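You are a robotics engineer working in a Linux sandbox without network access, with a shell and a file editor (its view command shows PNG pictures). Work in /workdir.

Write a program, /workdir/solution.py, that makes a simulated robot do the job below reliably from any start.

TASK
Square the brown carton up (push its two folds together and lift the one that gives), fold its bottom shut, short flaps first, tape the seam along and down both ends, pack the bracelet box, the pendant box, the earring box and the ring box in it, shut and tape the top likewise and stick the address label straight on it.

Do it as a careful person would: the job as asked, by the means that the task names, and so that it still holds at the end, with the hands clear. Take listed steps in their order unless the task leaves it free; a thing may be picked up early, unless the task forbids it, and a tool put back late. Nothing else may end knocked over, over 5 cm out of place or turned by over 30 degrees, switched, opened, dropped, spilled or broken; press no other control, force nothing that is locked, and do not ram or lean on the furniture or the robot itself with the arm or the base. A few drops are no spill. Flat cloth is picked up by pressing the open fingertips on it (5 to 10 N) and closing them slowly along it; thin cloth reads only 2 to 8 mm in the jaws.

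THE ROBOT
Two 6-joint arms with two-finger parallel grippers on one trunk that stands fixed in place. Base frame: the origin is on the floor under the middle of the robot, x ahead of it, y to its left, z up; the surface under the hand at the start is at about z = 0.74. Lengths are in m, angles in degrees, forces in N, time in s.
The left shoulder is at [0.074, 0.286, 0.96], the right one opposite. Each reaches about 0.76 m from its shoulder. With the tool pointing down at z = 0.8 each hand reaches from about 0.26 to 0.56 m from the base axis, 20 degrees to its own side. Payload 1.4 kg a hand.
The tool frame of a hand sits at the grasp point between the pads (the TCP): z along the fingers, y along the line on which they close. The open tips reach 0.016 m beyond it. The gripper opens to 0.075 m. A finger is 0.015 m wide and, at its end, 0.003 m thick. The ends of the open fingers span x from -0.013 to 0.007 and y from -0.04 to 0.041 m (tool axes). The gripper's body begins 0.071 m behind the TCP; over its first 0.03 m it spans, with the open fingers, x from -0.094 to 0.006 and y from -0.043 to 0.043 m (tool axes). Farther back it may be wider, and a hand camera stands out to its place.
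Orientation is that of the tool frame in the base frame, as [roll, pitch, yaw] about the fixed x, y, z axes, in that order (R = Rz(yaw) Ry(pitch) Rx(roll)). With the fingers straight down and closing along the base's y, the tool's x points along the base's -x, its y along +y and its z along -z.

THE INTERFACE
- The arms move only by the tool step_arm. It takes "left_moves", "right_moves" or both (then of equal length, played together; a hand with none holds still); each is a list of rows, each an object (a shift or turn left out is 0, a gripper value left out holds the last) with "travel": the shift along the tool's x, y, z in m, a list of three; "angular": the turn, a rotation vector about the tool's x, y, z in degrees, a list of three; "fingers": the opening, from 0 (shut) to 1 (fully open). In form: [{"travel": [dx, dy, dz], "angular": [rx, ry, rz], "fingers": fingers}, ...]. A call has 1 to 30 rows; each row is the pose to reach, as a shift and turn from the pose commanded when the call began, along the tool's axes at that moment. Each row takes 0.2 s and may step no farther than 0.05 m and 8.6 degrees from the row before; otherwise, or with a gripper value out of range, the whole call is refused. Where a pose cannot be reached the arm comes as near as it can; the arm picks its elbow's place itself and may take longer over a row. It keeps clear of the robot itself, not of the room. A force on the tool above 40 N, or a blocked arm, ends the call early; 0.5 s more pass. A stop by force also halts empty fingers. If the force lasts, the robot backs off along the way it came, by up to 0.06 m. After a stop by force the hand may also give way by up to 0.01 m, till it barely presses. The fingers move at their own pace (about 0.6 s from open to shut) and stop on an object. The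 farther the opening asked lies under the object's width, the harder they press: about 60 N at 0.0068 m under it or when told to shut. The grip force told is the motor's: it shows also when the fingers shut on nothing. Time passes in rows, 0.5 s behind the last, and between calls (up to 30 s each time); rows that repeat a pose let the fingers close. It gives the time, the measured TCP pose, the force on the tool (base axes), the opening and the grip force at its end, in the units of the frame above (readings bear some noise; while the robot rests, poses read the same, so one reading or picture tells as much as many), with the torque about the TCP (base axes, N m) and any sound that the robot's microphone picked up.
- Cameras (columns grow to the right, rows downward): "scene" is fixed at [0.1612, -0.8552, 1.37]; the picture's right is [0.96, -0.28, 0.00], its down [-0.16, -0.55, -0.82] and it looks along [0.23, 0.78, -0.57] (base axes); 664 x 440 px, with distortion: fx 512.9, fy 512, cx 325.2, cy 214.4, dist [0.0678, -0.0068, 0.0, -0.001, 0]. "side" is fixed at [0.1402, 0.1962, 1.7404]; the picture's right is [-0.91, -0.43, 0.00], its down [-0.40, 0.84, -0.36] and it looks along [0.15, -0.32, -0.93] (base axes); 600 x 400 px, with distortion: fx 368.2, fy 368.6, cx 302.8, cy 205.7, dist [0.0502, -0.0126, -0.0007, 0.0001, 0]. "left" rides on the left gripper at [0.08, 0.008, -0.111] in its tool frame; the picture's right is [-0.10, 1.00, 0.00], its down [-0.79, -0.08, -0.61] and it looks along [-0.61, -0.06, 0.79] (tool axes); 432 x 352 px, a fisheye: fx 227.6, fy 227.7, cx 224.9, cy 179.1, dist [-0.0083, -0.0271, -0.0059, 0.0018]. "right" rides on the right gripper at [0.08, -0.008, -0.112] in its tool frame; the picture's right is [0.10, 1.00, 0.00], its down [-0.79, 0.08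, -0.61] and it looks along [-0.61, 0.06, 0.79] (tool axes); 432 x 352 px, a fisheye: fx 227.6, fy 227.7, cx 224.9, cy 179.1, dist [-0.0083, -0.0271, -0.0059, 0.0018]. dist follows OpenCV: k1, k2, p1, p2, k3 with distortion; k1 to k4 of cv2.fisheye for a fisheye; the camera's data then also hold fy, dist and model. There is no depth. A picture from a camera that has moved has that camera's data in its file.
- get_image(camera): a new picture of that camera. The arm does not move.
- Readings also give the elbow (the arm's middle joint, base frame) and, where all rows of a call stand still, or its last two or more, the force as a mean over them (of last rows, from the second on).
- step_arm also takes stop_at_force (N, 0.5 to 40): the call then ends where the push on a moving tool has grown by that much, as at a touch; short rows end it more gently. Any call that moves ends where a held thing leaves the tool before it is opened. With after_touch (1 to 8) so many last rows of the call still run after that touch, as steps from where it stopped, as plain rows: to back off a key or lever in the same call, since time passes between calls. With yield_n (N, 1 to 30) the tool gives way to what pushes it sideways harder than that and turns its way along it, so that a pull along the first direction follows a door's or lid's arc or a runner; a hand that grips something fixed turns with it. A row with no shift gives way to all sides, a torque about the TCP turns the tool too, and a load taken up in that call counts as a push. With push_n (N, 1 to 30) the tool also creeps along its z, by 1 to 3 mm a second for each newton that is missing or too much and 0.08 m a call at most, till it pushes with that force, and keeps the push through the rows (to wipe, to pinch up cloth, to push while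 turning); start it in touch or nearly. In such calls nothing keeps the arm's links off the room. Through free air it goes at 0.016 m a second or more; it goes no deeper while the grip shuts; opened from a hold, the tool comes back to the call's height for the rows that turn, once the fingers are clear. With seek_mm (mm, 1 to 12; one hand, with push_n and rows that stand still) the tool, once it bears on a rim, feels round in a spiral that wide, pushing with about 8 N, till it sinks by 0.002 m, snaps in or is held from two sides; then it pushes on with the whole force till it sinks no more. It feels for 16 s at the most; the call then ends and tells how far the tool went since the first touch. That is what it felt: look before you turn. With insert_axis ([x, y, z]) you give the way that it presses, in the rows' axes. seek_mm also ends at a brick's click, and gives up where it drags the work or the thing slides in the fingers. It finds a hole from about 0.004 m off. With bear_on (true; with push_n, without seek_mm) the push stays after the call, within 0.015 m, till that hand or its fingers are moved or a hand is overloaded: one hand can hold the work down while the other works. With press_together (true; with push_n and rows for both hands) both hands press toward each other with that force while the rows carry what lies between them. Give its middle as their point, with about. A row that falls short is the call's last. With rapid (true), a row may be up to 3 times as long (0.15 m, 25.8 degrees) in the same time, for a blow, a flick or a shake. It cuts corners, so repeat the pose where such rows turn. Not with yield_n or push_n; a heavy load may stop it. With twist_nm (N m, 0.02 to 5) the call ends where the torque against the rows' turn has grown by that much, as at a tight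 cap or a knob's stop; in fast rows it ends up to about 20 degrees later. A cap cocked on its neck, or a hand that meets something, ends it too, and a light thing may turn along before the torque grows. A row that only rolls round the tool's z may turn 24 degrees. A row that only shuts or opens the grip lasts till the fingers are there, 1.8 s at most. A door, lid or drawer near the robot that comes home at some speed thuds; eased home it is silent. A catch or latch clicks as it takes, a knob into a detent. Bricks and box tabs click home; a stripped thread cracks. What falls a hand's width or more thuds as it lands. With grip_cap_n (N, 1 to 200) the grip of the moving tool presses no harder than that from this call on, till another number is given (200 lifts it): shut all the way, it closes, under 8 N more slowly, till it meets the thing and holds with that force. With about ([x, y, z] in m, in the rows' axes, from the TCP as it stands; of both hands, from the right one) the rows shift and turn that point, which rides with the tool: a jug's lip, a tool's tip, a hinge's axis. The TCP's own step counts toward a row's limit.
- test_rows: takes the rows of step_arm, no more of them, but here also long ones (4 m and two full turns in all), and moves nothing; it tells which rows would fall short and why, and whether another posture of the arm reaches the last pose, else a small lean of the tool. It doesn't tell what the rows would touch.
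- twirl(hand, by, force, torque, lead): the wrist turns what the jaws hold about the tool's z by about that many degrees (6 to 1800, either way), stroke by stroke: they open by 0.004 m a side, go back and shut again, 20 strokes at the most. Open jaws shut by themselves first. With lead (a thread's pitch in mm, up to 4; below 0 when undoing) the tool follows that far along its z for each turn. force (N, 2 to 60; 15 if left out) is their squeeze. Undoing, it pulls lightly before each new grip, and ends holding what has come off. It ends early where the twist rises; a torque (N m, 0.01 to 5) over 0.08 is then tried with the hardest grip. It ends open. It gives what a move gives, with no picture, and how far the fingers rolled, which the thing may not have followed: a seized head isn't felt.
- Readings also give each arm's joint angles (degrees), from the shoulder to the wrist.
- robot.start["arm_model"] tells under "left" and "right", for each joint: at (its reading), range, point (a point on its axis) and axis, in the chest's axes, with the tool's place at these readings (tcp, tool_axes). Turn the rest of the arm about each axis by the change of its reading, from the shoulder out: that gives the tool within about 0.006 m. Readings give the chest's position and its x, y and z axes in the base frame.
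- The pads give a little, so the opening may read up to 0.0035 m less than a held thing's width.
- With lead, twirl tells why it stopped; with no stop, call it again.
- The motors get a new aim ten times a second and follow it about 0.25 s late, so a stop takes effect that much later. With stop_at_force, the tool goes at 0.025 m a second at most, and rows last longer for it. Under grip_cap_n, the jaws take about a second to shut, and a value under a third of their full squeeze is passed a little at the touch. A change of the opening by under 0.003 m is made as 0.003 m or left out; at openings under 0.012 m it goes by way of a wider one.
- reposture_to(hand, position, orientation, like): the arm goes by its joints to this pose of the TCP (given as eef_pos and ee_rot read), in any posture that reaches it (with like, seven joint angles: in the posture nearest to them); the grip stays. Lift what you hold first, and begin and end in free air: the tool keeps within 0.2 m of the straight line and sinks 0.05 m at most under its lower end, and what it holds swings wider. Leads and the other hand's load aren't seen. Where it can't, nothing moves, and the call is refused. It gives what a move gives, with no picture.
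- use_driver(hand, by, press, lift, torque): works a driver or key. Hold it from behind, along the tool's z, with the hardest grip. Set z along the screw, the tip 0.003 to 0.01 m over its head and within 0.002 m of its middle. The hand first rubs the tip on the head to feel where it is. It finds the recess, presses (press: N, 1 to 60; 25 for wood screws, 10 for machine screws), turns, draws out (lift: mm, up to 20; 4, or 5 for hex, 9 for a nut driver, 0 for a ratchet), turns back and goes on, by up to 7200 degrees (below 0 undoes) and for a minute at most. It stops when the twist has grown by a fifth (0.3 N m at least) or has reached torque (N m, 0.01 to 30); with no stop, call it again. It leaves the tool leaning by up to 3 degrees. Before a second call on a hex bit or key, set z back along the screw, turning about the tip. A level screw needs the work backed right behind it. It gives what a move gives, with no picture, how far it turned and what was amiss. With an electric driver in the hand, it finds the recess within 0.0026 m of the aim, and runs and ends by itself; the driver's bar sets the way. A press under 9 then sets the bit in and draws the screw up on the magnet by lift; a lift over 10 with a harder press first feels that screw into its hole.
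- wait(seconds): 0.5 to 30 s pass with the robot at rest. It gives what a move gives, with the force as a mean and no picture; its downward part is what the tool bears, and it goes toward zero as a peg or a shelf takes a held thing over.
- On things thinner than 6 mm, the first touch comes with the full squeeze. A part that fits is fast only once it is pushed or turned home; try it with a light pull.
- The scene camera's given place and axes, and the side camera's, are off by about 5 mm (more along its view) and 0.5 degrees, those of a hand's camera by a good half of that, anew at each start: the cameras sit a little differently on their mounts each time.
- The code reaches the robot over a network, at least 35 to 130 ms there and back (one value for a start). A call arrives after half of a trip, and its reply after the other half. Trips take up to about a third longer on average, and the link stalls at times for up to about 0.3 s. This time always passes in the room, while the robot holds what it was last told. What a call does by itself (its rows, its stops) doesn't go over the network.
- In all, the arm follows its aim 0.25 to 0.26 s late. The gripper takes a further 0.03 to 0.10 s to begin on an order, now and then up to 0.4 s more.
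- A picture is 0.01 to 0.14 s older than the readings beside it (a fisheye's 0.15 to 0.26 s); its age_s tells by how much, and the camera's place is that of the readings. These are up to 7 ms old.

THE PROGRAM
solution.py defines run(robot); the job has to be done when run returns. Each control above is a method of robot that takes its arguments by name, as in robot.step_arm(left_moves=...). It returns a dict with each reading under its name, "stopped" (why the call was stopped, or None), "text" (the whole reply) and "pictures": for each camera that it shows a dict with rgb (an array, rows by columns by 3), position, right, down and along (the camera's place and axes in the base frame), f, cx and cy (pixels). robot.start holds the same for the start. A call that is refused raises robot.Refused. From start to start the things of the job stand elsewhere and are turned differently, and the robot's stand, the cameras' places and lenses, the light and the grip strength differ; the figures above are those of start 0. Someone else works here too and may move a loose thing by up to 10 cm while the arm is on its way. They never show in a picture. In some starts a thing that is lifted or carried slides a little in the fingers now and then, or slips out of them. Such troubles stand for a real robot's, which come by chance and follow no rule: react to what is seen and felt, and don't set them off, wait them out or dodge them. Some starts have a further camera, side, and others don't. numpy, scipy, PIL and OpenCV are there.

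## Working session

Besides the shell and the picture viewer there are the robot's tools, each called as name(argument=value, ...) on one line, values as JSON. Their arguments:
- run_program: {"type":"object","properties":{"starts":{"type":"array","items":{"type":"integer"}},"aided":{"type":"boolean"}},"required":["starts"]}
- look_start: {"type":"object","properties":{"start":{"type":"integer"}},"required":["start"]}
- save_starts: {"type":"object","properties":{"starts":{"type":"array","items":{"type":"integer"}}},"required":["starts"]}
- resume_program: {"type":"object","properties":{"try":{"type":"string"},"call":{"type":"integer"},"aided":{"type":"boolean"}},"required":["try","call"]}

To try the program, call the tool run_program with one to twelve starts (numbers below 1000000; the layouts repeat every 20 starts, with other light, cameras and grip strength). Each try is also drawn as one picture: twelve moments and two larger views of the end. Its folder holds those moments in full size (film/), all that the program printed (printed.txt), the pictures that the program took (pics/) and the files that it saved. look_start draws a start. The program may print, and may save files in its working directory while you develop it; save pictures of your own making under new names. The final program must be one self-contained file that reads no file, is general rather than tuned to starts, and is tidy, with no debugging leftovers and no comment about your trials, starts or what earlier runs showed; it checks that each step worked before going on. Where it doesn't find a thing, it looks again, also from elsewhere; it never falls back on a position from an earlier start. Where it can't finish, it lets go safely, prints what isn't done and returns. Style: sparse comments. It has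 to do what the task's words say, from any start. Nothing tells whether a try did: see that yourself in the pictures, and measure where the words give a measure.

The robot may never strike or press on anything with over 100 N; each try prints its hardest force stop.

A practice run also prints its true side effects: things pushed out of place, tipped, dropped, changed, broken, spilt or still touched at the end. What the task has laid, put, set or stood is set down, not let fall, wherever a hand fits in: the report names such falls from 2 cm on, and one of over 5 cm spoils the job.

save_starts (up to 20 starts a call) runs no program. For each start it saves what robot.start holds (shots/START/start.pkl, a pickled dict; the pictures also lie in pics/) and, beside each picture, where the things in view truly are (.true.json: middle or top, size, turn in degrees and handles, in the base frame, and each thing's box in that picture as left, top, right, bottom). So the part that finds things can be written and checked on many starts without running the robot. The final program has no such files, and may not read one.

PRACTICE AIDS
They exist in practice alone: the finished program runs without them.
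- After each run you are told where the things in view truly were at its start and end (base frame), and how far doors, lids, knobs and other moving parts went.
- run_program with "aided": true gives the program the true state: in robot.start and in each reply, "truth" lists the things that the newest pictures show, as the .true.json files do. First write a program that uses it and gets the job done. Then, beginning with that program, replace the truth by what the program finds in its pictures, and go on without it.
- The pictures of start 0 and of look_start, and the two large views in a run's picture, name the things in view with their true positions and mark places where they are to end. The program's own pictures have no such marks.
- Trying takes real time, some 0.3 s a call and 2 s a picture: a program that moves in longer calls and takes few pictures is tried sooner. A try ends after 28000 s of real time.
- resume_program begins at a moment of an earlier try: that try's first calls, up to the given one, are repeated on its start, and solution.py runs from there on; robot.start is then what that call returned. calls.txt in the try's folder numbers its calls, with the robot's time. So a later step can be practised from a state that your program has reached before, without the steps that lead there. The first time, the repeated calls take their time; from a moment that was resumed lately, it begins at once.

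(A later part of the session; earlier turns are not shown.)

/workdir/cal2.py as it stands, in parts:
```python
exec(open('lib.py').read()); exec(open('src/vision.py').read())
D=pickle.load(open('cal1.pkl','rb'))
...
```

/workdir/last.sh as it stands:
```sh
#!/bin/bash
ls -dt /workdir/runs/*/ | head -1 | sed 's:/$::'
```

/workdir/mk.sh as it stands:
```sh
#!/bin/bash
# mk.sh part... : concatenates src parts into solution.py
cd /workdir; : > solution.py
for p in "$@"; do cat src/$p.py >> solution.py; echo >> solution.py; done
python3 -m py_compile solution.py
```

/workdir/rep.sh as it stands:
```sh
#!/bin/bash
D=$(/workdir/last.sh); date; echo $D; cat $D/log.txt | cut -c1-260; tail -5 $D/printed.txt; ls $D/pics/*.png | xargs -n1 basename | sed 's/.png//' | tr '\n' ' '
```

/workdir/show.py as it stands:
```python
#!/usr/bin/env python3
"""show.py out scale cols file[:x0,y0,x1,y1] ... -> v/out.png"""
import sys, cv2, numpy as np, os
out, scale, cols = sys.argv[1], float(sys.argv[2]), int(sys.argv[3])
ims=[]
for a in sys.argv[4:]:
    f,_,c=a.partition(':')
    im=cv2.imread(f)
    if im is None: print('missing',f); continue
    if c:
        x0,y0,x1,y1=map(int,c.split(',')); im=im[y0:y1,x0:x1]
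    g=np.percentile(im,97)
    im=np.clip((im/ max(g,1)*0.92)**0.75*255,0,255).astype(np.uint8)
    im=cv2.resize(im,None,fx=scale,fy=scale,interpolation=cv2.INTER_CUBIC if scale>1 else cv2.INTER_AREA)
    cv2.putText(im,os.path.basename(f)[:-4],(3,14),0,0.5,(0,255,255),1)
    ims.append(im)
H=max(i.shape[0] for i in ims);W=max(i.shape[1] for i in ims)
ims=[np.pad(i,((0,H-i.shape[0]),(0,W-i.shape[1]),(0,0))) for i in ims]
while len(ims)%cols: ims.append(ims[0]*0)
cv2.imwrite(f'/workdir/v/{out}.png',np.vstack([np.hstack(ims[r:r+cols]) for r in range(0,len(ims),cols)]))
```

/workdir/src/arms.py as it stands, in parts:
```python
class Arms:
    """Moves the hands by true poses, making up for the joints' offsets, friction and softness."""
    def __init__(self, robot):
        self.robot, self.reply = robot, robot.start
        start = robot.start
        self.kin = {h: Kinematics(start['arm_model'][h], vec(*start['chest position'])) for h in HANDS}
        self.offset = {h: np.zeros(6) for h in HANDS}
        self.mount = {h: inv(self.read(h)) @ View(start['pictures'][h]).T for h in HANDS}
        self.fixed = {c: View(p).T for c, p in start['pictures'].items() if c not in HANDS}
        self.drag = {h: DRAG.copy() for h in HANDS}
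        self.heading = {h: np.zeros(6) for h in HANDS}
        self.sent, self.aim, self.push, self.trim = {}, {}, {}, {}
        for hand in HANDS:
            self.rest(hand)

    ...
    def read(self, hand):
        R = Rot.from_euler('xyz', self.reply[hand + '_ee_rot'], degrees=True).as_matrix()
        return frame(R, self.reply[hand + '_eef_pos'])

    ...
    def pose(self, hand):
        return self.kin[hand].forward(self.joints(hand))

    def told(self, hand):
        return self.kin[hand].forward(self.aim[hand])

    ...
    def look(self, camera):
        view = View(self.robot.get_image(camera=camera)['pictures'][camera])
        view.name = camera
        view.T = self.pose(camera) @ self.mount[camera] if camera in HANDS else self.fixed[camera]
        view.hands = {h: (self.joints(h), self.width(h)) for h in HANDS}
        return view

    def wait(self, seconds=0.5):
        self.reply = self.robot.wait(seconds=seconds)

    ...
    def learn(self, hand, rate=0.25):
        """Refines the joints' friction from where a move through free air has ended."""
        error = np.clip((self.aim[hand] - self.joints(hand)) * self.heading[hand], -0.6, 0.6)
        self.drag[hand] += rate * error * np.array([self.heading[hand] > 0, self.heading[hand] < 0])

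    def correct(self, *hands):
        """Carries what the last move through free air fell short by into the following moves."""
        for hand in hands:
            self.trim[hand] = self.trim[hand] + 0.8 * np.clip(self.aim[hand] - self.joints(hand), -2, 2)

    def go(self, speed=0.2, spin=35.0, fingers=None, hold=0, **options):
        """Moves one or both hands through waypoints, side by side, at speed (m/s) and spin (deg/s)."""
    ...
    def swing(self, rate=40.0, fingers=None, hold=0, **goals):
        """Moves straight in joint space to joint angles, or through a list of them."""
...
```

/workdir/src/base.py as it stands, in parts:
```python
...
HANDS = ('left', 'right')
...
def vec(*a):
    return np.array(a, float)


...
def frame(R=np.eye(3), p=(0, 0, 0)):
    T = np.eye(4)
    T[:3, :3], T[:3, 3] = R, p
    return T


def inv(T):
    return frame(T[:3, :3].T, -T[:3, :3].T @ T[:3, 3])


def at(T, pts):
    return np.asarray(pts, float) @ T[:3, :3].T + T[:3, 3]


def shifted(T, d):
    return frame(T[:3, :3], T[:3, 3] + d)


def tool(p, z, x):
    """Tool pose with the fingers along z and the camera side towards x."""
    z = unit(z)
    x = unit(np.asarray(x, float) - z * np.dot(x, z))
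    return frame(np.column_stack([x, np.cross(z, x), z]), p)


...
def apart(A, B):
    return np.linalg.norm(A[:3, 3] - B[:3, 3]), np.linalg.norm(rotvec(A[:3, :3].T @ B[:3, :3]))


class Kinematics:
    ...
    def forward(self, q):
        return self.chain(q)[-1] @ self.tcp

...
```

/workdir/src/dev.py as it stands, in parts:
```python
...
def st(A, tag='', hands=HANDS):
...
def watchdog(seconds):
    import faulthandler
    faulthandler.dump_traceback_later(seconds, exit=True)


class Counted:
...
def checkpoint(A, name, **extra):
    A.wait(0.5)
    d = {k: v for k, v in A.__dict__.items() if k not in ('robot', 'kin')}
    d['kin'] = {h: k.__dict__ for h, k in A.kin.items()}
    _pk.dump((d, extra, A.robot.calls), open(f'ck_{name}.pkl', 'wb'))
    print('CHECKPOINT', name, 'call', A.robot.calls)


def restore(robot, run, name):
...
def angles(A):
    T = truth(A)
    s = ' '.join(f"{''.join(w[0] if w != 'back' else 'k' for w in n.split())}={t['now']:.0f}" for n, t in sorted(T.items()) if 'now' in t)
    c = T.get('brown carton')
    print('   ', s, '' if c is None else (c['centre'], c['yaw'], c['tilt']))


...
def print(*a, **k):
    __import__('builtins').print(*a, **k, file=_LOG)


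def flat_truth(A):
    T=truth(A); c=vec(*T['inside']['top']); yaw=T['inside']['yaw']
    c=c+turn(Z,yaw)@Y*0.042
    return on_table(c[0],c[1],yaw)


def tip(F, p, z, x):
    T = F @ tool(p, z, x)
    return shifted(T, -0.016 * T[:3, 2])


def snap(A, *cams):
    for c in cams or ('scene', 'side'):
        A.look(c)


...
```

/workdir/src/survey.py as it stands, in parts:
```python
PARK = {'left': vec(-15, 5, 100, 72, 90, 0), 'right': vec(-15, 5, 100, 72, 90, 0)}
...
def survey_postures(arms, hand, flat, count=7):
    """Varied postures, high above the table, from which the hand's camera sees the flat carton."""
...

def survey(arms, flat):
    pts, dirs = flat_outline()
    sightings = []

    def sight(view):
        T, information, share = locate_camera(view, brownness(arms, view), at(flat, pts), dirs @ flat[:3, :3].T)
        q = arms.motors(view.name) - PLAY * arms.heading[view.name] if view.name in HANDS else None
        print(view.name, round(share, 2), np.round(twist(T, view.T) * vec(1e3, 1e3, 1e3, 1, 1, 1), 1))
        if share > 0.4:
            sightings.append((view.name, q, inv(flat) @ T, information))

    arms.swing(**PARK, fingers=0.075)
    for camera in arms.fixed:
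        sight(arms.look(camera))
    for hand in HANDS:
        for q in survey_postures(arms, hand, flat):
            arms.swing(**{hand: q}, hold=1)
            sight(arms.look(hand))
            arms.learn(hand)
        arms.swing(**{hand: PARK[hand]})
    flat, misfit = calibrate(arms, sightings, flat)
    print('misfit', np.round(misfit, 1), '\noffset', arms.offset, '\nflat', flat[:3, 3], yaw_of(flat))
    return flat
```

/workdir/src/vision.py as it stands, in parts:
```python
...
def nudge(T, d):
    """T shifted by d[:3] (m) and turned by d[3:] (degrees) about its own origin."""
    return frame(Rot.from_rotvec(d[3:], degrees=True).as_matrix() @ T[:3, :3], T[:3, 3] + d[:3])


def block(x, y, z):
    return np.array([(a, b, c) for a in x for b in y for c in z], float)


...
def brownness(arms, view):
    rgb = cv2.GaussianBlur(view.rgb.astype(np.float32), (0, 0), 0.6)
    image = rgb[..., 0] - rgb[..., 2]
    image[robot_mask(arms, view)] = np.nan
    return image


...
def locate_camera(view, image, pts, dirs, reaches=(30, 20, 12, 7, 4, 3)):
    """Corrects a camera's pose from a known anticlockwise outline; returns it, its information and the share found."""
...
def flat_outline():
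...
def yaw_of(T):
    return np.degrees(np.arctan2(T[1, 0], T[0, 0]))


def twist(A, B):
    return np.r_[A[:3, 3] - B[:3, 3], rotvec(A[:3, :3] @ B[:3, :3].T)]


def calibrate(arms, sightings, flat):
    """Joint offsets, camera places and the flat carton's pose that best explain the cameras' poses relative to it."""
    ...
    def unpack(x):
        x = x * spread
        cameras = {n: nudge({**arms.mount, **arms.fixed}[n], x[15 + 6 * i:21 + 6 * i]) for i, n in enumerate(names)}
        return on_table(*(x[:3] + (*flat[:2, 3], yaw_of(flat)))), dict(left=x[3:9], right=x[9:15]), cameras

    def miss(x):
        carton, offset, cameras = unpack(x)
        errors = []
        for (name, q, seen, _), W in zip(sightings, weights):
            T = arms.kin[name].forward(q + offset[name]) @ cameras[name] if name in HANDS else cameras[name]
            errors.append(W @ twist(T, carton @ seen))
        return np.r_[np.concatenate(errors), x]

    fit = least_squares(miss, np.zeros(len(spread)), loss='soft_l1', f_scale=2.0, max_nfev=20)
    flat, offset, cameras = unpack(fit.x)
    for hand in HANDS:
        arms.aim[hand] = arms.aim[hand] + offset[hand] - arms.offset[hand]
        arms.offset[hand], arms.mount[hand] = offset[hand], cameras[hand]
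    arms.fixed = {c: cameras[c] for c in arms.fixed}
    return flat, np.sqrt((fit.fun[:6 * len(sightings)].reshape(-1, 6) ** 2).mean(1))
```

resume_program(try="024_start17", call=51, aided=true)

```text
start 17: the program ran to its end; ended at 146 s after 35 calls; force stops 0; side effects: parcel left bottom is still touched; parcel front bottom is still touched; picture: runs/025_start17/film.png
truly, at the start (base frame, m): brown carton middle [0.468, -0.131, 0.742], turned -91.0 degrees; bracelet box middle [0.666, -0.05, 0.753], turned 44.0 degrees; brown carton inside top [0.426, -0.131, 0.813], turned -91.0 degrees; pendant box middle [0.543, 0.116, 0.755], turned 130.0 degrees; earring box middle [0.398, 0.126, 0.754], turned -22.0 degrees; ring box middle [0.356, 0.236, 0.759], turned -83.0 degrees; address label middle [0.639, 0.101, 0.815], turned -88.0 degrees; brown carton front bottom flap middle [0.384, -0.13, 0.742], turned to 0.0 degrees (shut 90.0, open 0.0); brown carton left bottom flap middle [0.389, -0.1, 0.748], turned to 0.0 degrees (shut 90.0, open 0.0); brown carton back bottom flap middle [0.382, -0.27, 0.751], turned to 0.0 degrees (shut 90.0, open 0.0); care box middle [0.475, 0.455, 0.755], turned -90.0 degrees; brown carton left wall middle [0.469, -0.101, 0.748], turned to 2.0 degrees (shut 90.0, open 0.0); brown carton right bottom flap middle [0.386, -0.3, 0.744], turned to -0.0 degrees (shut 90.0, open 0.0); brown carton back wall middle [0.466, -0.271, 0.751], turned to 178.0 degrees (shut 90.0, open 0.0); brown carton right wall middle [0.466, -0.302, 0.744], turned to 2.0 degrees (shut 90.0, open 0.0); brown carton left top flap middle [0.549, -0.103, 0.748], turned to 0.0 degrees (shut 90.0, open 0.0)
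truly, at the end (base frame, m): brown carton middle [0.49, -0.109, 0.742], turned -81.0 degrees; bracelet box middle [0.666, -0.05, 0.753], turned 44.0 degrees; brown carton inside top [0.448, -0.115, 0.813], turned -81.0 degrees; pendant box middle [0.543, 0.116, 0.755], turned 130.0 degrees; earring box middle [0.398, 0.126, 0.754], turned -22.0 degrees; ring box middle [0.356, 0.236, 0.759], turned -83.0 degrees; address label middle [0.639, 0.101, 0.815], turned -88.0 degrees; brown carton front bottom flap middle [0.407, -0.121, 0.742], turned to -0.1 degrees (shut 90.0, open 0.0); brown carton right bottom flap middle [0.423, -0.202, 0.811], turned to 1.4 degrees (shut 90.0, open 0.0); brown carton back bottom flap middle [0.401, -0.084, 0.881], turned to -1.2 degrees (shut 90.0, open 0.0); brown carton left bottom flap middle [0.392, -0.001, 0.81], turned to -1.2 degrees (shut 90.0, open 0.0); brown carton right wall middle [0.502, -0.19, 0.812], turned to 105.6 degrees (shut 90.0, open 0.0); brown carton back wall middle [0.484, -0.071, 0.88], turned to 74.4 degrees (shut 90.0, open 0.0); brown carton left wall middle [0.471, 0.011, 0.811], turned to 105.6 degrees (shut 90.0, open 0.0); brown carton front top flap middle [0.573, -0.096, 0.743], turned to 1.4 degrees (shut 90.0, open 0.0); brown carton right top flap middle [0.581, -0.178, 0.811], turned to -0.0 degrees (shut 90.0, open 0.0)
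truly, parts that move: brown carton front bottom flap turns from 90 (shut) to 0 (open) degrees: 0 at the start, -2.7 to 0 on the way, -0.1 at the end; brown carton left bottom flap turns from 90 (shut) to 0 (open) degrees: 0 at the start, -1.4 to 10.6 on the way, -1.2 at the end; brown carton back bottom flap turns from 90 (shut) to 0 (open) degrees: 0 at the start, -1.7 to 0.7 on the way, -1.2 at the end; brown carton left wall turns from 90 (shut) to 0 (open) degrees: 2 at the start, 2 to 127.8 on the way, 105.6 at the end; brown carton right bottom flap turns from 90 (shut) to 0 (open) degrees: -0 at the start, -0.3 to 12.4 on the way, 1.4 at the end; brown carton back wall turns from 90 (shut) to 0 (open) degrees: 178 at the start, 52.2 to 178 on the way, 74.4 at the end; brown carton right wall turns from 90 (shut) to 0 (open) degrees: 2 at the start, 2 to 127.8 on the way, 105.6 at the end; brown carton left top flap turns from 90 (shut) to 0 (open) degrees: 0 at the start, 0 to 0 on the way, 0 at the end
```

```bash
cd /workdir; ./rep.sh
```

```text
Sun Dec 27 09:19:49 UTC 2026
/workdir/runs/025_start17
[78.7] t60 stop=None | r p[ 0.416 -0.329  0.851] lag[  0 -28  -2] 6.1d F[  5 -10   2] w0.0
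    kbf=-2 kw=137 fbf=0 lbf=0 lw=43 rbf=5 rtf=-0 rw=43 ([0.487, -0.115, 0.742], -83.0, 0)
    kbf=-1 kw=172 fbf=-0 ftf=0 lbf=0 ltf=0 lw=8 rbf=-0 ([0.487, -0.115, 0.742], -83.0, 0)
    kbf=-1 kw=172 fbf=-0 ftf=0 lbf=0 ltf=0 lw=8 rbf=-0 ([0.487, -0.115, 0.742], -83.0, 0)
[92.4] t90 stop=None | r p[ 0.416 -0.251  0.869] lag[ 0 -9 -5] 1.9d F[ 8 -6 -1] w0.0
    kbf=1 ktf=0 kw=103 fbf=-0 ftf=1 lbf=1 ltf=0 lw=77 rbf=8 ([0.489, -0.108, 0.742], -81.0, 0)
    kbf=0 kw=130 fbf=-0 ftf=1 lbf=-1 lw=50 rbf=1 rw=50 ([0.489, -0.108, 0.742], -81.0, 0)
    kbf=0 kw=130 fbf=-0 ftf=1 lbf=-1 lw=50 rbf=1 rw=50 ([0.489, -0.108, 0.742], -81.0, 0)
[106.7] t105 stop=None | r p[ 0.414 -0.219  0.866] lag[-2 -8 -5] 2.0d F[ 9 -4  0] w0.0
    kbf=0 kw=87 fbf=-0 ftf=1 lbf=-1 lw=93 rbf=8 rtf=-0 rw=93 ([0.489, -0.108, 0.742], -81.0, 0)
    kbf=0 kw=130 fbf=-0 ftf=1 lbf=-1 lw=50 rbf=1 rtf=-0 ([0.489, -0.108, 0.742], -81.0, 0)
    kbf=0 kw=130 fbf=-0 ftf=1 lbf=-1 lw=50 rbf=1 rtf=-0 ([0.489, -0.108, 0.742], -81.0, 0)
[121.0] t120 stop=None | r p[ 0.414 -0.195  0.858] lag[ -3 -14  -4] 3.1d F[ 0 -5  5] w0.0
    kbf=0 ktf=0 kw=76 fbf=-0 ftf=1 lbf=11 lw=104 rbf=12 rtf=-0 ([0.489, -0.108, 0.742], -81.0, 0)
    kbf=0 kw=128 fbf=-0 ftf=1 lbf=1 ltf=0 lw=52 rbf=1 rtf=-0 ([0.49, -0.108, 0.742], -81.0, 0)
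    kbf=0 kw=128 fbf=-0 ftf=1 lbf=1 ltf=0 lw=52 rbf=1 rtf=-0 ([0.49, -0.109, 0.742], -81.0, 0)
[135.2] t135 stop=None | r p[ 0.413 -0.164  0.84 ] lag[-4 -9 -4] 2.7d F[ 0 -4  5] w0.0
    kbf=-1 kw=52 fbf=-3 ftf=1 lbf=0 lw=128 rbf=7 rtf=-0 rw=128 ([0.49, -0.109, 0.743], -81.0, 1)
    kbf=-1 kw=74 fbf=-0 ftf=1 lbf=-1 lw=106 rbf=1 rtf=-0 rw=106 ([0.49, -0.109, 0.742], -81.0, 0)
    kbf=-1 kw=74 fbf=-0 ftf=1 lbf=-1 lw=106 rbf=1 rtf=-0 rw=106 ([0.49, -0.109, 0.742], -81.0, 0)
067_side 070_scene 075_side 079_scene 084_side 088_scene 093_side 097_scene 102_side 106_scene 
```

```bash
cd /workdir; D=$(./last.sh)/pics; ./show.py a 1.4 3 $D/070_scene.png:200,80,600,400 $D/079_scene.png:200,80,600,400 $D/106_scene.png:200,80,600,400 $D/075_side.png:150,50,550,370 $D/084_side.png:150,50,550,370 $D/102_side.png:150,50,550,370
```

```text
(no output)
```

View /workdir/v/a.png

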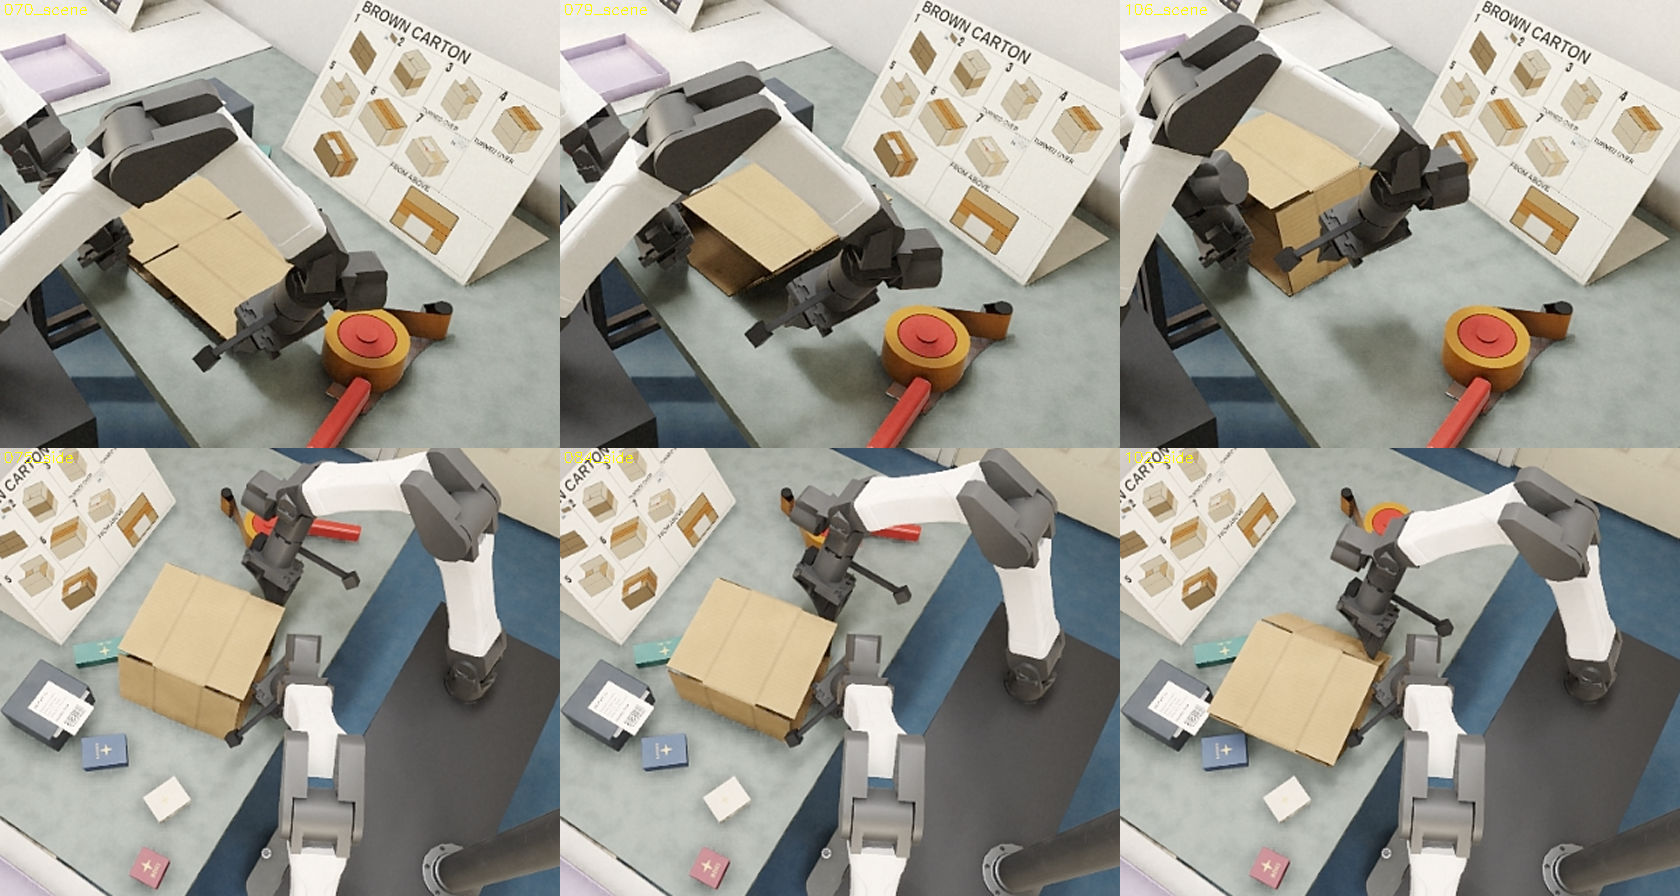

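```bash
cd /workdir; python3 - <<'E'
s=open('src/survey.py').read()
i=s.index('def survey(arms, flat):')
s=s[:i]+'''def survey(arms, flat):
    """Calibrates arms and cameras on the flat carton; returns its pose."""
    arms.swing(**PARK, fingers=0.075)
    views = [arms.look(camera) for camera in arms.fixed]
    for hand in HANDS:
        for q in survey_postures(arms, hand, flat):
            arms.swing(**{hand: q}, hold=1)
            views.append(arms.look(hand))
            arms.learn(hand)
        arms.swing(**{hand: PARK[hand]})
    images = [brownness(arms, view) for view in views]
    readings = [v.hands[v.name][0] - arms.offset[v.name] if v.name in HANDS else None for v in views]
    pts, dirs = flat_outline()
    for reaches, least in (((30, 20, 12, 7, 4, 3), 0.6), ((12, 7, 4, 3), 0.5)):
        sightings = []
        for view, image, q in zip(views, images, readings):
            name = view.name
            view.T = arms.fixed[name] if q is None else arms.kin[name].forward(q + arms.offset[name]) @ arms.mount[name]
            T, information, share = locate_camera(view, image, at(flat, pts), dirs @ flat[:3, :3].T, reaches)
            print(name, round(share, 2), np.round(twist(T, view.T) * vec(1e3, 1e3, 1e3, 1, 1, 1), 1))
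            if share > least and apart(T, view.T)[0] < 0.05:
                sightings.append((name, q, inv(flat) @ T, information))
        flat, misfit = calibrate(arms, sightings, flat)
        print('misfit', np.round(misfit, 1), '\\noffset', arms.offset, '\\nflat', flat[:3, 3], yaw_of(flat))
    return flat
'''
open('src/survey.py','w').write(s)
s=open('src/vision.py').read()
s=s.replace("nudge({**arms.mount, **arms.fixed}[n], x[15 + 6 * i:21 + 6 * i])","nudge(arms.given[n], x[15 + 6 * i:21 + 6 * i])").replace("loss='soft_l1', f_scale=2.0, max_nfev=20","loss='cauchy', f_scale=3.0, max_nfev=20")
s=s.replace("fit = least_squares(miss, np.zeros(len(spread)), loss='cauchy'","rough = least_squares(miss, np.zeros(len(spread)), loss='soft_l1', f_scale=2.0, max_nfev=6)\n    fit = least_squares(miss, rough.x, loss='cauchy'")
open('src/vision.py','w').write(s)
s=open('src/arms.py').read()
s=s.replace("        self.drag = {","        self.given = {**self.mount, **self.fixed}\n        self.drag = {")
open('src/arms.py','w').write(s)
E
cat > src/x.py <<'E'
CORN=block((-0.005,0.007),(-0.0025,0.0025),(0.016,))
def run(robot):
    watchdog(900)
    A=Arms(Counted(robot)); F=survey(A,flat_truth(A)); checkpoint(A,'cal',F=F); print('true',flat_truth(A)[:3,3])
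    TL=tool((0,0,0),(0.3,0.42,-1),(-1,0.15,0)); cl=CORN[np.argmax(at(TL,CORN)@vec(0,1,-0.5))]
    L=lambda a,b,z,T=TL: F@shifted(T,vec(a,b,z)-at(T,cl))
    def where(tag):
        p=at(inv(F)@A.pose('left'),cl); st(A,tag); print('      corner',np.round(p*1000,1)); return p
    R=lambda a,z,b=-0.1: tip(F,(a,b,z),(-0.5,0.1,-1),-Y)
    def C(t,r=0.132,o=0.003):
        b=np.interp(t,(10,40),(-0.1,-0.03)); o=np.interp(t,(40,90),(0.003,0.01)); r=np.interp(t,(40,90),(0.134,0.12)); t=np.radians(t)
        return R(0.1+r*np.cos(t)+o*np.sin(t),0.003+r*np.sin(t)-o*np.cos(t),b)
    A.go(left=L(0.0,-0.135,0.16),right=R(0.255,0.16),fingers=0)
    A.go(left=L(0.0,-0.135,0.03),right=R(0.255,0.03),hold=1); where('above')
    A.go(left=L(0.0,-0.135,-0.002),right=R(0.25,0.002),speed=0.03,hold=1); z0=where('down')[2]-0.002
    line=lambda s: L(0.0,-0.1175+s*0.9,z0+0.007-s*0.3)
    A.go(left=line(-0.035),speed=0.05,hold=1); where('start')
    A.go(left=line(-0.012),speed=0.03,hold=1); where('mid'); A.correct('left')
    A.go(left=line(0.008),speed=0.02,hold=1); p=where('adv'); angles(A)
    A.go(left=L(0.0,-0.107,z0),speed=0.02,hold=1); p=where('land'); angles(A)
    A.go(left=L(0.0,p[1],z0+0.002),speed=0.02,hold=2,push=dict(left=-Z*12)); p=where('press'); angles(A)
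    snap(A,'left'); shift=p[1]+0.116; print('shift',shift); F0=F; F=F@frame(p=(0,shift,0))
    A.go(right=R(0.236,0.003),speed=0.02,hold=1); st(A,'touch'); angles(A)
    for t in (8,20):
        A.go(right=C(t),speed=0.03,hold=1); st(A,f't{t}'); angles(A)
    checkpoint(A,'sq',F=F)
    last=20
    for top in (60,90,105,115,122,129):
        A.go(right=[C(t) for t in range(last,top+1,4)],speed=0.08,hold=1); snap(A,'side'); A.wait(); st(A,f't{top}',['right']); angles(A)
        last=max(top-65,10)
        A.go(right=[C(t) for t in range(top,last-1,-5)],speed=0.08,hold=1); snap(A,'scene'); A.wait(); angles(A)
E
./mk.sh base arms vision survey dev x
```

```text
(no output)
```

run_program(starts=[17], aided=true)

```text
start 17: the program ran to its end; ended at 123 s after 83 calls; force stops 0; side effects: parcel front bottom is still touched; picture: runs/026_start17/film.png
truly, at the start (base frame, m): brown carton middle [0.468, -0.131, 0.742], turned -91.0 degrees; bracelet box middle [0.666, -0.05, 0.753], turned 44.0 degrees; brown carton inside top [0.426, -0.131, 0.813], turned -91.0 degrees; pendant box middle [0.543, 0.116, 0.755], turned 130.0 degrees; earring box middle [0.398, 0.126, 0.754], turned -22.0 degrees; ring box middle [0.356, 0.236, 0.759], turned -83.0 degrees; address label middle [0.639, 0.101, 0.815], turned -88.0 degrees; brown carton front bottom flap middle [0.384, -0.13, 0.742], turned to 0.0 degrees (shut 90.0, open 0.0); brown carton left bottom flap middle [0.389, -0.1, 0.748], turned to 0.0 degrees (shut 90.0, open 0.0); brown carton back bottom flap middle [0.382, -0.27, 0.751], turned to 0.0 degrees (shut 90.0, open 0.0); care box middle [0.475, 0.455, 0.755], turned -90.0 degrees; brown carton left wall middle [0.469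, -0.101, 0.748], turned to 2.0 degrees (shut 90.0, open 0.0); brown carton right bottom flap middle [0.386, -0.3, 0.744], turned to -0.0 degrees (shut 90.0, open 0.0); brown carton back wall middle [0.466, -0.271, 0.751], turned to 178.0 degrees (shut 90.0, open 0.0); brown carton right wall middle [0.466, -0.302, 0.744], turned to 2.0 degrees (shut 90.0, open 0.0); brown carton left top flap middle [0.549, -0.103, 0.748], turned to 0.0 degrees (shut 90.0, open 0.0)
truly, at the end (base frame, m): brown carton middle [0.483, -0.121, 0.742], turned -86.0 degrees; bracelet box middle [0.666, -0.05, 0.753], turned 44.0 degrees; brown carton inside top [0.441, -0.124, 0.813], turned -86.0 degrees; pendant box middle [0.543, 0.116, 0.755], turned 130.0 degrees; earring box middle [0.398, 0.126, 0.754], turned -22.0 degrees; ring box middle [0.356, 0.236, 0.759], turned -83.0 degrees; address label middle [0.639, 0.101, 0.815], turned -88.0 degrees; brown carton front bottom flap middle [0.4, -0.126, 0.742], turned to -0.1 degrees (shut 90.0, open 0.0); brown carton left bottom flap middle [0.402, -0.096, 0.748], turned to 0.2 degrees (shut 90.0, open 0.0); brown carton back bottom flap middle [0.409, -0.266, 0.752], turned to -1.0 degrees (shut 90.0, open 0.0); brown carton right bottom flap middle [0.414, -0.296, 0.745], turned to 1.1 degrees (shut 90.0, open 0.0); brown carton left wall middle [0.482, -0.091, 0.748], turned to 2.2 degrees (shut 90.0, open 0.0); brown carton back wall middle [0.492, -0.261, 0.751], turned to 177.8 degrees (shut 90.0, open 0.0); brown carton right wall middle [0.494, -0.291, 0.744], turned to 2.2 degrees (shut 90.0, open 0.0); brown carton right top flap middle [0.574, -0.286, 0.744], turned to -0.0 degrees (shut 90.0, open 0.0); brown carton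 back top flap middle [0.576, -0.255, 0.751], turned to 0.0 degrees (shut 90.0, open 0.0)
truly, parts that move: brown carton front bottom flap turns from 90 (shut) to 0 (open) degrees: 0 at the start, -1.7 to 0 on the way, -0.1 at the end; brown carton left bottom flap turns from 90 (shut) to 0 (open) degrees: 0 at the start, 0 to 0.2 on the way, 0.2 at the end; brown carton back bottom flap turns from 90 (shut) to 0 (open) degrees: 0 at the start, -1.1 to 0 on the way, -1 at the end; brown carton left wall turns from 90 (shut) to 0 (open) degrees: 2 at the start, 2 to 15.9 on the way, 2.2 at the end; brown carton right bottom flap turns from 90 (shut) to 0 (open) degrees: -0 at the start, -0.1 to 1.8 on the way, 1.1 at the end; brown carton back wall turns from 90 (shut) to 0 (open) degrees: 178 at the start, 164.1 to 178 on the way, 177.8 at the end; brown carton right wall turns from 90 (shut) to 0 (open) degrees: 2 at the start, 2 to 15.9 on the way, 2.2 at the end; brown carton left top flap turns from 90 (shut) to 0 (open) degrees: 0 at the start, 0 to 0 on the way, -0 at the end
```

```bash
cd /workdir; ./rep.sh | tail -n +20
```

```text
offset {'left': array([-1.3005,  0.147 , -0.3301,  0.5617, -0.0957,  2.6924]), 'right': array([ 0.9059, -0.4475,  0.0147, -2.5814,  1.1442, -0.1353])} 
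flat [ 0.4785 -0.1262  0.74  ] -90.19078532181238
scene 0.65 [  7.6  -6.3 -21.3   0.7  -0.3   0.5]
side 1.0 [15.9 -3.1  6.9  0.2  0.8 -0.1]
left 0.84 [ 3.8 -1.8  5.8 -0.5  0.2 -0.5]
left 0.84 [ 3.3  0.2 -1.  -0.4  0.6 -1.2]
left 0.75 [ 1.9 -0.   2.6  0.2  0.1  0.3]
left 0.99 [ 4.8 -0.4  1.1 -0.7 -0.5 -0.8]
left 1.0 [ 1.1 -1.4  0.1  0.2  0.4 -0.3]
left 0.81 [ 9.3 -6.2 11.4  1.2  0.7  0.4]
left 0.93 [ 1.2  0.8  3.8  0.5  1.2 -0.3]
right 0.78 [ 0.4 -1.  -1.6 -0.3  0.2  0.3]
right 0.73 [-1.7  1.  -0.8 -0.   0.1 -0.5]
right 0.8 [-3.5 -4.1 -1.8  1.3 -0.4  0.5]
right 0.77 [-10.   -4.7  -4.6   0.8  -1.7  -0. ]
right 0.96 [-0.4 -2.  -0.5  0.3 -0.4 -0.1]
right 0.72 [ 6.2 -4.7 10.   1.3  1.2  0.7]
right 0.78 [ 3.6 -6.9 -4.1  0.6  0.8 -0.3]
misfit [1.  0.4 0.7 0.7 1.2 0.7 0.7 1.1 1.  0.7 0.5 1.1 0.8 0.5 1.1 0.9] 
offset {'left': array([-1.2465,  0.3513, -0.5477,  0.5665, -0.4467,  2.692 ]), 'right': array([ 0.9386, -0.4398,  0.0191, -2.5997,  1.1272, -0.1816])} 
flat [ 0.4784 -0.1259  0.74  ] -90.100933819143
CHECKPOINT cal call 34
true [ 0.468  -0.1317  0.74  ]
[59.6] above stop=None | l p[ 0.328 -0.127  0.78 ] lag[-5  1 -4] 0.8d F[ 0 -1  2] w0.0 | r p[ 0.375 -0.387  0.782] lag[-2  1 -3] 0.5d F[1 0 2] w0.0
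      corner [  -0.9 -140.3   25.7]
[61.6] down stop=None | l p[ 0.332 -0.128  0.762] lag[-1  0  9] 0.4d F[-3  2  7] w0.0 | r p[ 0.376 -0.386  0.758] lag[-1 -3  2] 0.5d F[ 0 -2  6] w0.0
      corner [   0.5 -136.1    7.1]
[63.2] start stop=None | l p[ 0.318 -0.124  0.77 ] lag[-1  3 -7] 0.9d F[ 4 -7 -4] w0.0 | r p[ 0.376 -0.386  0.758] lag[-1 -3  2] 0.7d F[ 0 -2  6] w0.0
      corner [  -3.7 -150.4   15.5]
[64.8] mid stop=None | l p[ 0.338 -0.13   0.773] lag[-2 -2  2] 0.4d F[-5  9  1] w0.0 | r p[ 0.376 -0.386  0.758] lag[-1 -3  2] 0.7d F[ 0 -2  6] w0.0
      corner [   2.  -130.2   18.1]
[66.6] adv stop=None | l p[ 0.358 -0.132  0.767] lag[-1 -4  3] 0.8d F[-6 10  2] w0.0 | r p[ 0.376 -0.386  0.758] lag[-1 -3  2] 0.7d F[ 1 -2  6] w0.0
      corner [   4.4 -111.    12.6]
    kbf=0 kw=178 fbf=0 lbf=0 ltf=0 lw=2 rbf=-0 rtf=-0 rw=2 
[67.8] land stop=None | l p[ 0.36  -0.131  0.765] lag[-2 -3  6] 0.5d F[-7 10  3] w0.0 | r p[ 0.376 -0.385  0.758] lag[-1 -3  2] 0.8d F[ 0 -3  7] w0.0
      corner [   2.9 -108.7   10.7]
    kbf=0 kw=178 fbf=-0 lbf=0 ltf=0 lw=2 rbf=-0 rtf=-0 rw=2 
[69.1] press stop=None | l p[ 0.358 -0.13   0.763] lag[-2 -2  1] 0.7d F[-3 -2 16] w0.0 | r p[ 0.376 -0.385  0.758] lag[-1 -3  2] 0.8d F[ 0 -3  7] w0.0
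      corner [   2.3 -110.7    8.1]
    kbf=0 kw=178 fbf=-0 lbf=0 ltf=0 lw=2 rbf=-0 rtf=-0 rw=2 
shift 0.0052986115570077125
[70.8] touch stop=None | l p[ 0.358 -0.13   0.763] lag[-2 -2  1] 0.7d F[-4  0 17] w0.0 | r p[ 0.382 -0.372  0.757] lag[ 0 -4  0] 0.5d F[ 4 -5 -2] w0.0
    kbf=0 kw=178 fbf=-0 lbf=0 lw=2 rbf=-0 rtf=-0 rw=2 ([0.473, -0.133, 0.742], -92.0, 0)
[72.2] t8 stop=None | l p[ 0.358 -0.129  0.762] lag[-2 -1  1] 0.7d F[-4  0 16] w0.0 | r p[ 0.382 -0.371  0.767] lag[ 1 -5 -6] 0.7d F[ 5 -5 -4] w0.0
    kbf=0 kw=174 fbf=-0 lbf=0 lw=6 rbf=1 rtf=-0 rw=6 ([0.473, -0.133, 0.742], -92.0, 0)
[74.4] t20 stop=None | l p[ 0.363 -0.129  0.762] lag[ 3 -2  0] 2.1d F[-2  0 15] w0.0 | r p[ 0.403 -0.366  0.794] lag[-2 -7 -7] 0.6d F[-1 -2 -7] w0.0
    kbf=-1 kw=164 fbf=-2 lbf=0 lw=16 rbf=2 rtf=-0 rw=16 ([0.479, -0.126, 0.742], -89.0, 1)
CHECKPOINT sq call 47
[78.9] t60 stop=None | r p[ 0.451 -0.302  0.864] lag[-1  1 -1] 0.8d F[ 6 -3 -1] w0.0
    kbf=-1 ktf=0 kw=178 fbf=-0 lbf=0 lw=2 rbf=1 rtf=-0 rw=2 ([0.483, -0.121, 0.742], -86.0, 0)
    kbf=-1 ktf=0 kw=178 fbf=-0 ftf=0 lbf=0 ltf=-0 lw=2 ([0.483, -0.121, 0.742], -86.0, 0)
[87.4] t90 stop=None | r p[ 0.453 -0.245  0.873] lag[ 1 -2 -5] 0.7d F[10 -3 -1] w0.0
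    kbf=-1 ktf=0 kw=178 fbf=-0 ftf=0 lbf=0 ltf=-0 lw=2 ([0.483, -0.121, 0.742], -86.0, 0)
    kbf=-1 kw=178 fbf=-0 lbf=0 lw=2 rbf=1 rtf=-0 rw=2 ([0.483, -0.121, 0.742], -86.0, 0)
[95.7] t105 stop=None | r p[ 0.451 -0.213  0.871] lag[-1 -1 -5] 0.6d F[10 -1  0] w0.0
    kbf=-1 ktf=0 kw=178 fbf=-0 lbf=0 lw=2 rbf=1 rtf=-0 rw=2 ([0.483, -0.121, 0.742], -86.0, 0)
    kbf=-1 kw=178 fbf=-0 lbf=0 lw=2 rbf=1 rtf=-0 rw=2 ([0.483, -0.121, 0.742], -86.0, 0)
[103.5] t115 stop=None | r p[ 0.452 -0.199  0.868] lag[ 0 -2 -4] 0.6d F[10 -2  0] w0.0
    kbf=-1 ktf=0 kw=178 fbf=-0 ftf=0 lbf=0 lw=2 rbf=1 rw=2 ([0.483, -0.121, 0.742], -86.0, 0)
    kbf=-1 ktf=0 kw=178 fbf=-0 lbf=0 lw=2 rbf=1 rtf=-0 rw=2 ([0.483, -0.121, 0.742], -86.0, 0)
[111.2] t122 stop=None | r p[ 0.453 -0.178  0.864] lag[1 0 0] 0.5d F[1 0 3] w0.0
    kbf=-1 ktf=0 kw=178 fbf=-0 ftf=0 lbf=0 lw=2 rbf=1 rw=2 ([0.483, -0.121, 0.742], -86.0, 0)
    kbf=-1 ktf=0 kw=178 fbf=-0 lbf=0 lw=2 rbf=1 rtf=-0 rw=2 ([0.483, -0.121, 0.742], -86.0, 0)
[119.0] t129 stop=None | r p[ 0.454 -0.166  0.856] lag[ 1 -1  0] 0.2d F[ 2 -1  3] w0.0
    kbf=-1 kw=178 fbf=-0 ftf=0 lbf=0 ltf=-0 lw=2 rbf=1 rw=2 ([0.483, -0.121, 0.742], -86.0, 0)
    kbf=-1 ktf=0 kw=178 fbf=-0 lbf=0 lw=2 rbf=1 rtf=-0 rw=2 ([0.483, -0.121, 0.742], -86.0, 0)
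000_left 000_right 000_scene 000_side 002_scene 003_side 005_left 008_left 010_left 013_left 015_left 017_left 020_left 024_right 027_right 029_right 032_right 034_right 037_right 039_right 054_left 061_side 065_scene 068_side 072_scene 075_side 079_scene 082_side 086_scene 089_side 093_scene 096_side 100_scene 
```

```bash
cd /workdir; python3 - <<'E'
s=open('src/x.py').read()
s=s.replace("A=Arms(Counted(robot)); F=survey(A,flat_truth(A)); checkpoint(A,'cal',F=F); print('true',flat_truth(A)[:3,3])","A,e=restore(robot,'026_start17','cal'); F=e['F']")
s=s.replace("b=np.interp(t,(10,40),(-0.1,-0.03)); o=np.interp(t,(40,90),(0.003,0.01)); r=np.interp(t,(40,90),(0.134,0.12))","b=-0.095; o=np.interp(t,(40,90),(0.0,0.005)); r=np.interp(t,(40,90),(0.126,0.115))")
s=s.replace("R(0.236,0.003)","R(0.228,0.003,-0.095)").replace("(60,90,105,115,122,129)","(90,105,115,125,135)").replace("top-65,10","top-75,20")
open('src/x.py','w').write(s)
E
./mk.sh base arms vision survey dev x
```

```text
(no output)
```

resume_program(try="026_start17", call=34, aided=true)

```text
start 17: the program ran to its end; ended at 116 s after 43 calls; force stops 0; side effects: parcel front bottom is still touched; picture: runs/027_start17/film.png
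truly, at the start (base frame, m): brown carton middle [0.468, -0.131, 0.742], turned -91.0 degrees; bracelet box middle [0.666, -0.05, 0.753], turned 44.0 degrees; brown carton inside top [0.426, -0.131, 0.813], turned -91.0 degrees; pendant box middle [0.543, 0.116, 0.755], turned 130.0 degrees; earring box middle [0.398, 0.126, 0.754], turned -22.0 degrees; ring box middle [0.356, 0.236, 0.759], turned -83.0 degrees; address label middle [0.639, 0.101, 0.815], turned -88.0 degrees; brown carton front bottom flap middle [0.384, -0.13, 0.742], turned to 0.0 degrees (shut 90.0, open 0.0); brown carton left bottom flap middle [0.389, -0.1, 0.748], turned to 0.0 degrees (shut 90.0, open 0.0); brown carton back bottom flap middle [0.382, -0.27, 0.751], turned to 0.0 degrees (shut 90.0, open 0.0); care box middle [0.475, 0.455, 0.755], turned -90.0 degrees; brown carton left wall middle [0.469, -0.101, 0.748], turned to 2.0 degrees (shut 90.0, open 0.0); brown carton right bottom flap middle [0.386, -0.3, 0.744], turned to -0.0 degrees (shut 90.0, open 0.0); brown carton back wall middle [0.466, -0.271, 0.751], turned to 178.0 degrees (shut 90.0, open 0.0); brown carton right wall middle [0.466, -0.302, 0.744], turned to 2.0 degrees (shut 90.0, open 0.0); brown carton left top flap middle [0.549, -0.103, 0.748], turned to 0.0 degrees (shut 90.0, open 0.0)
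truly, at the end (base frame, m): brown carton middle [0.481, -0.121, 0.742], turned -87.0 degrees; bracelet box middle [0.666, -0.05, 0.753], turned 44.0 degrees; brown carton inside top [0.439, -0.123, 0.813], turned -87.0 degrees; pendant box middle [0.543, 0.116, 0.755], turned 130.0 degrees; earring box middle [0.398, 0.126, 0.754], turned -22.0 degrees; ring box middle [0.356, 0.236, 0.759], turned -83.0 degrees; address label middle [0.639, 0.101, 0.815], turned -88.0 degrees; brown carton front bottom flap middle [0.397, -0.125, 0.742], turned to -0.1 degrees (shut 90.0, open 0.0); brown carton right bottom flap middle [0.407, -0.242, 0.811], turned to 1.5 degrees (shut 90.0, open 0.0); brown carton left bottom flap middle [0.397, -0.04, 0.812], turned to -0.7 degrees (shut 90.0, open 0.0); brown carton back bottom flap middle [0.399, -0.159, 0.882], turned to -0.8 degrees (shut 90.0, open 0.0); brown carton right wall middle [0.487, -0.24, 0.811], turned to 76.0 degrees (shut 90.0, open 0.0); brown carton left wall middle [0.477, -0.036, 0.812], turned to 76.0 degrees (shut 90.0, open 0.0); brown carton back wall middle [0.483, -0.155, 0.881], turned to 104.0 degrees (shut 90.0, open 0.0); brown carton front top flap middle [0.565, -0.117, 0.742], turned to 0.6 degrees (shut 90.0, open 0.0); brown carton right top flap middle [0.567, -0.236, 0.811], turned to -0.0 degrees (shut 90.0, open 0.0)
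truly, parts that move: brown carton front bottom flap turns from 90 (shut) to 0 (open) degrees: 0 at the start, -1.6 to 0.7 on the way, -0.1 at the end; brown carton left bottom flap turns from 90 (shut) to 0 (open) degrees: 0 at the start, -0.8 to 1 on the way, -0.7 at the end; brown carton back bottom flap turns from 90 (shut) to 0 (open) degrees: 0 at the start, -0.8 to 0 on the way, -0.8 at the end; brown carton left wall turns from 90 (shut) to 0 (open) degrees: 2 at the start, 2 to 128.6 on the way, 76 at the end; brown carton right bottom flap turns from 90 (shut) to 0 (open) degrees: -0 at the start, -0.1 to 7 on the way, 1.5 at the end; brown carton back wall turns from 90 (shut) to 0 (open) degrees: 178 at the start, 51.4 to 178 on the way, 104 at the end; brown carton right wall turns from 90 (shut) to 0 (open) degrees: 2 at the start, 2 to 128.6 on the way, 76 at the end; brown carton left top flap turns from 90 (shut) to 0 (open) degrees: 0 at the start, 0 to 0 on the way, 0 at the end
```

```bash
cd /workdir; ./rep.sh | tail -n +14
```

```text
[67.6] land stop=None | l p[ 0.36  -0.132  0.765] lag[-2 -4  6] 0.4d F[-7  9  3] w0.0 | r p[ 0.376 -0.385  0.759] lag[-1 -3  2] 0.9d F[ 0 -2  7] w0.0
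      corner [   4.  -108.5   10.9]
    kbf=0 kw=178 fbf=-0 lbf=0 lw=2 rbf=-0 rtf=-0 rw=2 ([0.472, -0.134, 0.742], -91.0, 0)
[68.8] press stop=None | l p[ 0.358 -0.131  0.762] lag[-2 -4  1] 0.7d F[-2 -1 17] w0.0 | r p[ 0.376 -0.386  0.758] lag[ 0 -3  2] 0.9d F[-1 -1  6] w0.0
      corner [   3.8 -110.7    7.8]
    kbf=0 kw=178 fbf=-0 lbf=0 lw=2 rbf=-0 rtf=-0 rw=2 ([0.472, -0.134, 0.742], -91.0, 0)
shift 0.005317618939506594
[71.1] touch stop=None | l p[ 0.357 -0.132  0.762] lag[-3 -4  1] 0.7d F[-3 -1 16] w0.0 | r p[ 0.382 -0.375  0.757] lag[ -5 -14   0] 1.8d F[  5 -12  -1] w0.0
    kbf=0 kw=178 fbf=-0 lbf=0 lw=2 rbf=-0 rtf=-0 rw=2 ([0.472, -0.134, 0.742], -91.0, 0)
[72.5] t8 stop=None | l p[ 0.358 -0.131  0.762] lag[-2 -4  1] 0.6d F[-3  0 16] w0.0 | r p[ 0.386 -0.373  0.768] lag[  0 -16  -7] 2.8d F[ 5 -8 -4] w0.0
    kbf=-0 kw=174 fbf=-0 lbf=0 lw=6 rbf=1 rtf=-0 rw=6 ([0.474, -0.132, 0.742], -90.0, 0)
[74.3] t20 stop=None | l p[ 0.36  -0.131  0.763] lag[-1 -4  1] 0.7d F[-2  0 16] w0.0 | r p[ 0.39  -0.368  0.794] lag[  3 -17  -6] 3.2d F[ 0 -5 -5] w0.0
    kbf=-1 kw=163 fbf=-0 lbf=0 lw=17 rbf=2 rtf=-0 rw=17 ([0.475, -0.131, 0.742], -89.0, 0)
CHECKPOINT sq call 47
[79.2] t90 stop=None | r p[ 0.392 -0.252  0.869] lag[  5 -11  -3] 2.9d F[ 8 -4  0] w0.0
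    kbf=-1 kw=103 fbf=1 ftf=0 lbf=1 lw=77 rbf=5 rtf=-0 rw=77 ([0.48, -0.121, 0.742], -87.0, 1)
    kbf=-1 kw=132 fbf=-0 ftf=0 lbf=-1 lw=48 rbf=1 rw=48 ([0.48, -0.121, 0.742], -87.0, 0)
[87.4] t105 stop=None | r p[ 0.385 -0.218  0.867] lag[-2 -9 -3] 1.6d F[ 7 -4  0] w0.0
    kbf=-1 kw=86 fbf=-0 ftf=0 lbf=-1 lw=94 rbf=7 rtf=-0 rw=94 ([0.48, -0.121, 0.742], -87.0, 0)
    kbf=-1 kw=132 fbf=-0 ftf=0 lbf=-1 lw=48 rbf=1 rtf=-0 ([0.481, -0.121, 0.742], -87.0, 0)
[95.6] t115 stop=None | r p[ 0.384 -0.197  0.863] lag[-3 -6 -1] 1.6d F[-1 -2  3] w0.0
    kbf=-1 ktf=0 kw=74 fbf=-0 ftf=0 lbf=-1 lw=106 rbf=7 rtf=-0 ([0.481, -0.121, 0.742], -87.0, 0)
    kbf=-1 kw=129 fbf=-0 ftf=0 lbf=-1 ltf=0 lw=51 rbf=1 rtf=-0 ([0.481, -0.121, 0.742], -87.0, 0)
[103.9] t125 stop=None | r p[ 0.384 -0.178  0.854] lag[-3 -5 -1] 1.4d F[ 0 -3  5] w0.0
    kbf=-1 kw=63 fbf=-1 ftf=0 lbf=-1 lw=117 rbf=7 rtf=-0 rw=117 ([0.481, -0.121, 0.742], -87.0, 0)
    kbf=-1 kw=117 fbf=-0 ftf=0 lbf=-1 lw=63 rbf=1 rtf=-0 rw=63 ([0.481, -0.121, 0.742], -87.0, 0)
[112.0] t135 stop=None | r p[ 0.384 -0.162  0.844] lag[-3 -5  1] 0.8d F[ 0 -3  6] w0.0
    kbf=-1 kw=51 fbf=-2 ftf=1 lbf=-1 lw=129 rbf=6 rtf=-0 rw=129 ([0.481, -0.121, 0.742], -87.0, 1)
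    kbf=-1 kw=104 fbf=-0 ftf=1 lbf=-1 lw=76 rbf=2 rtf=-0 rw=76 ([0.481, -0.121, 0.742], -87.0, 0)
055_left 062_side 066_scene 069_side 073_scene 076_side 080_scene 083_side 087_scene 090_side 094_scene 
```

```bash
cd /workdir; cat > src/x.py <<'E'
CORN=block((-0.005,0.007),(-0.0025,0.0025),(0.016,))
def run(robot):
    watchdog(900)
    A,e=restore(robot,'027_start17','sq'); F=e['F']
    TL=tool((0,0,0),(0.3,0.42,-1),(-1,0.15,0)); cl=CORN[np.argmax(at(TL,CORN)@vec(0,1,-0.5))]
    R=lambda a,z,b=-0.095: tip(F,(a,b,z),(-0.5,0.1,-1),-Y)
    def C(t):
        o=np.interp(t,(40,90),(0.0,0.005)); r=np.interp(t,(40,90),(0.13,0.115)); t=np.radians(t)
        return R(0.1+r*np.cos(t)+o*np.sin(t),0.003+r*np.sin(t)-o*np.cos(t))
    T=A.told('left'); p=at(T,cl); N=F@tool((0,0,0),(0.3,0.8,-1),(-1,0.15,0))
    A.go(left=shifted(N,p-at(N,cl)),spin=15,hold=1); st(A,'lean'); angles(A)
    last=20
    for top in (70,100,115,125,135):
        A.go(right=[C(t) for t in range(last,top+1,5)],speed=0.08,hold=1); snap(A,'side'); A.wait(); st(A,f't{top}',['right']); angles(A)
        A.go(right=[C(t) for t in range(top,24,-5)],speed=0.1,hold=1); snap(A,'scene'); A.wait(); angles(A); last=25
    checkpoint(A,'over',F=F)
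E
./mk.sh base arms vision survey dev x
```

```text
(no output)
```

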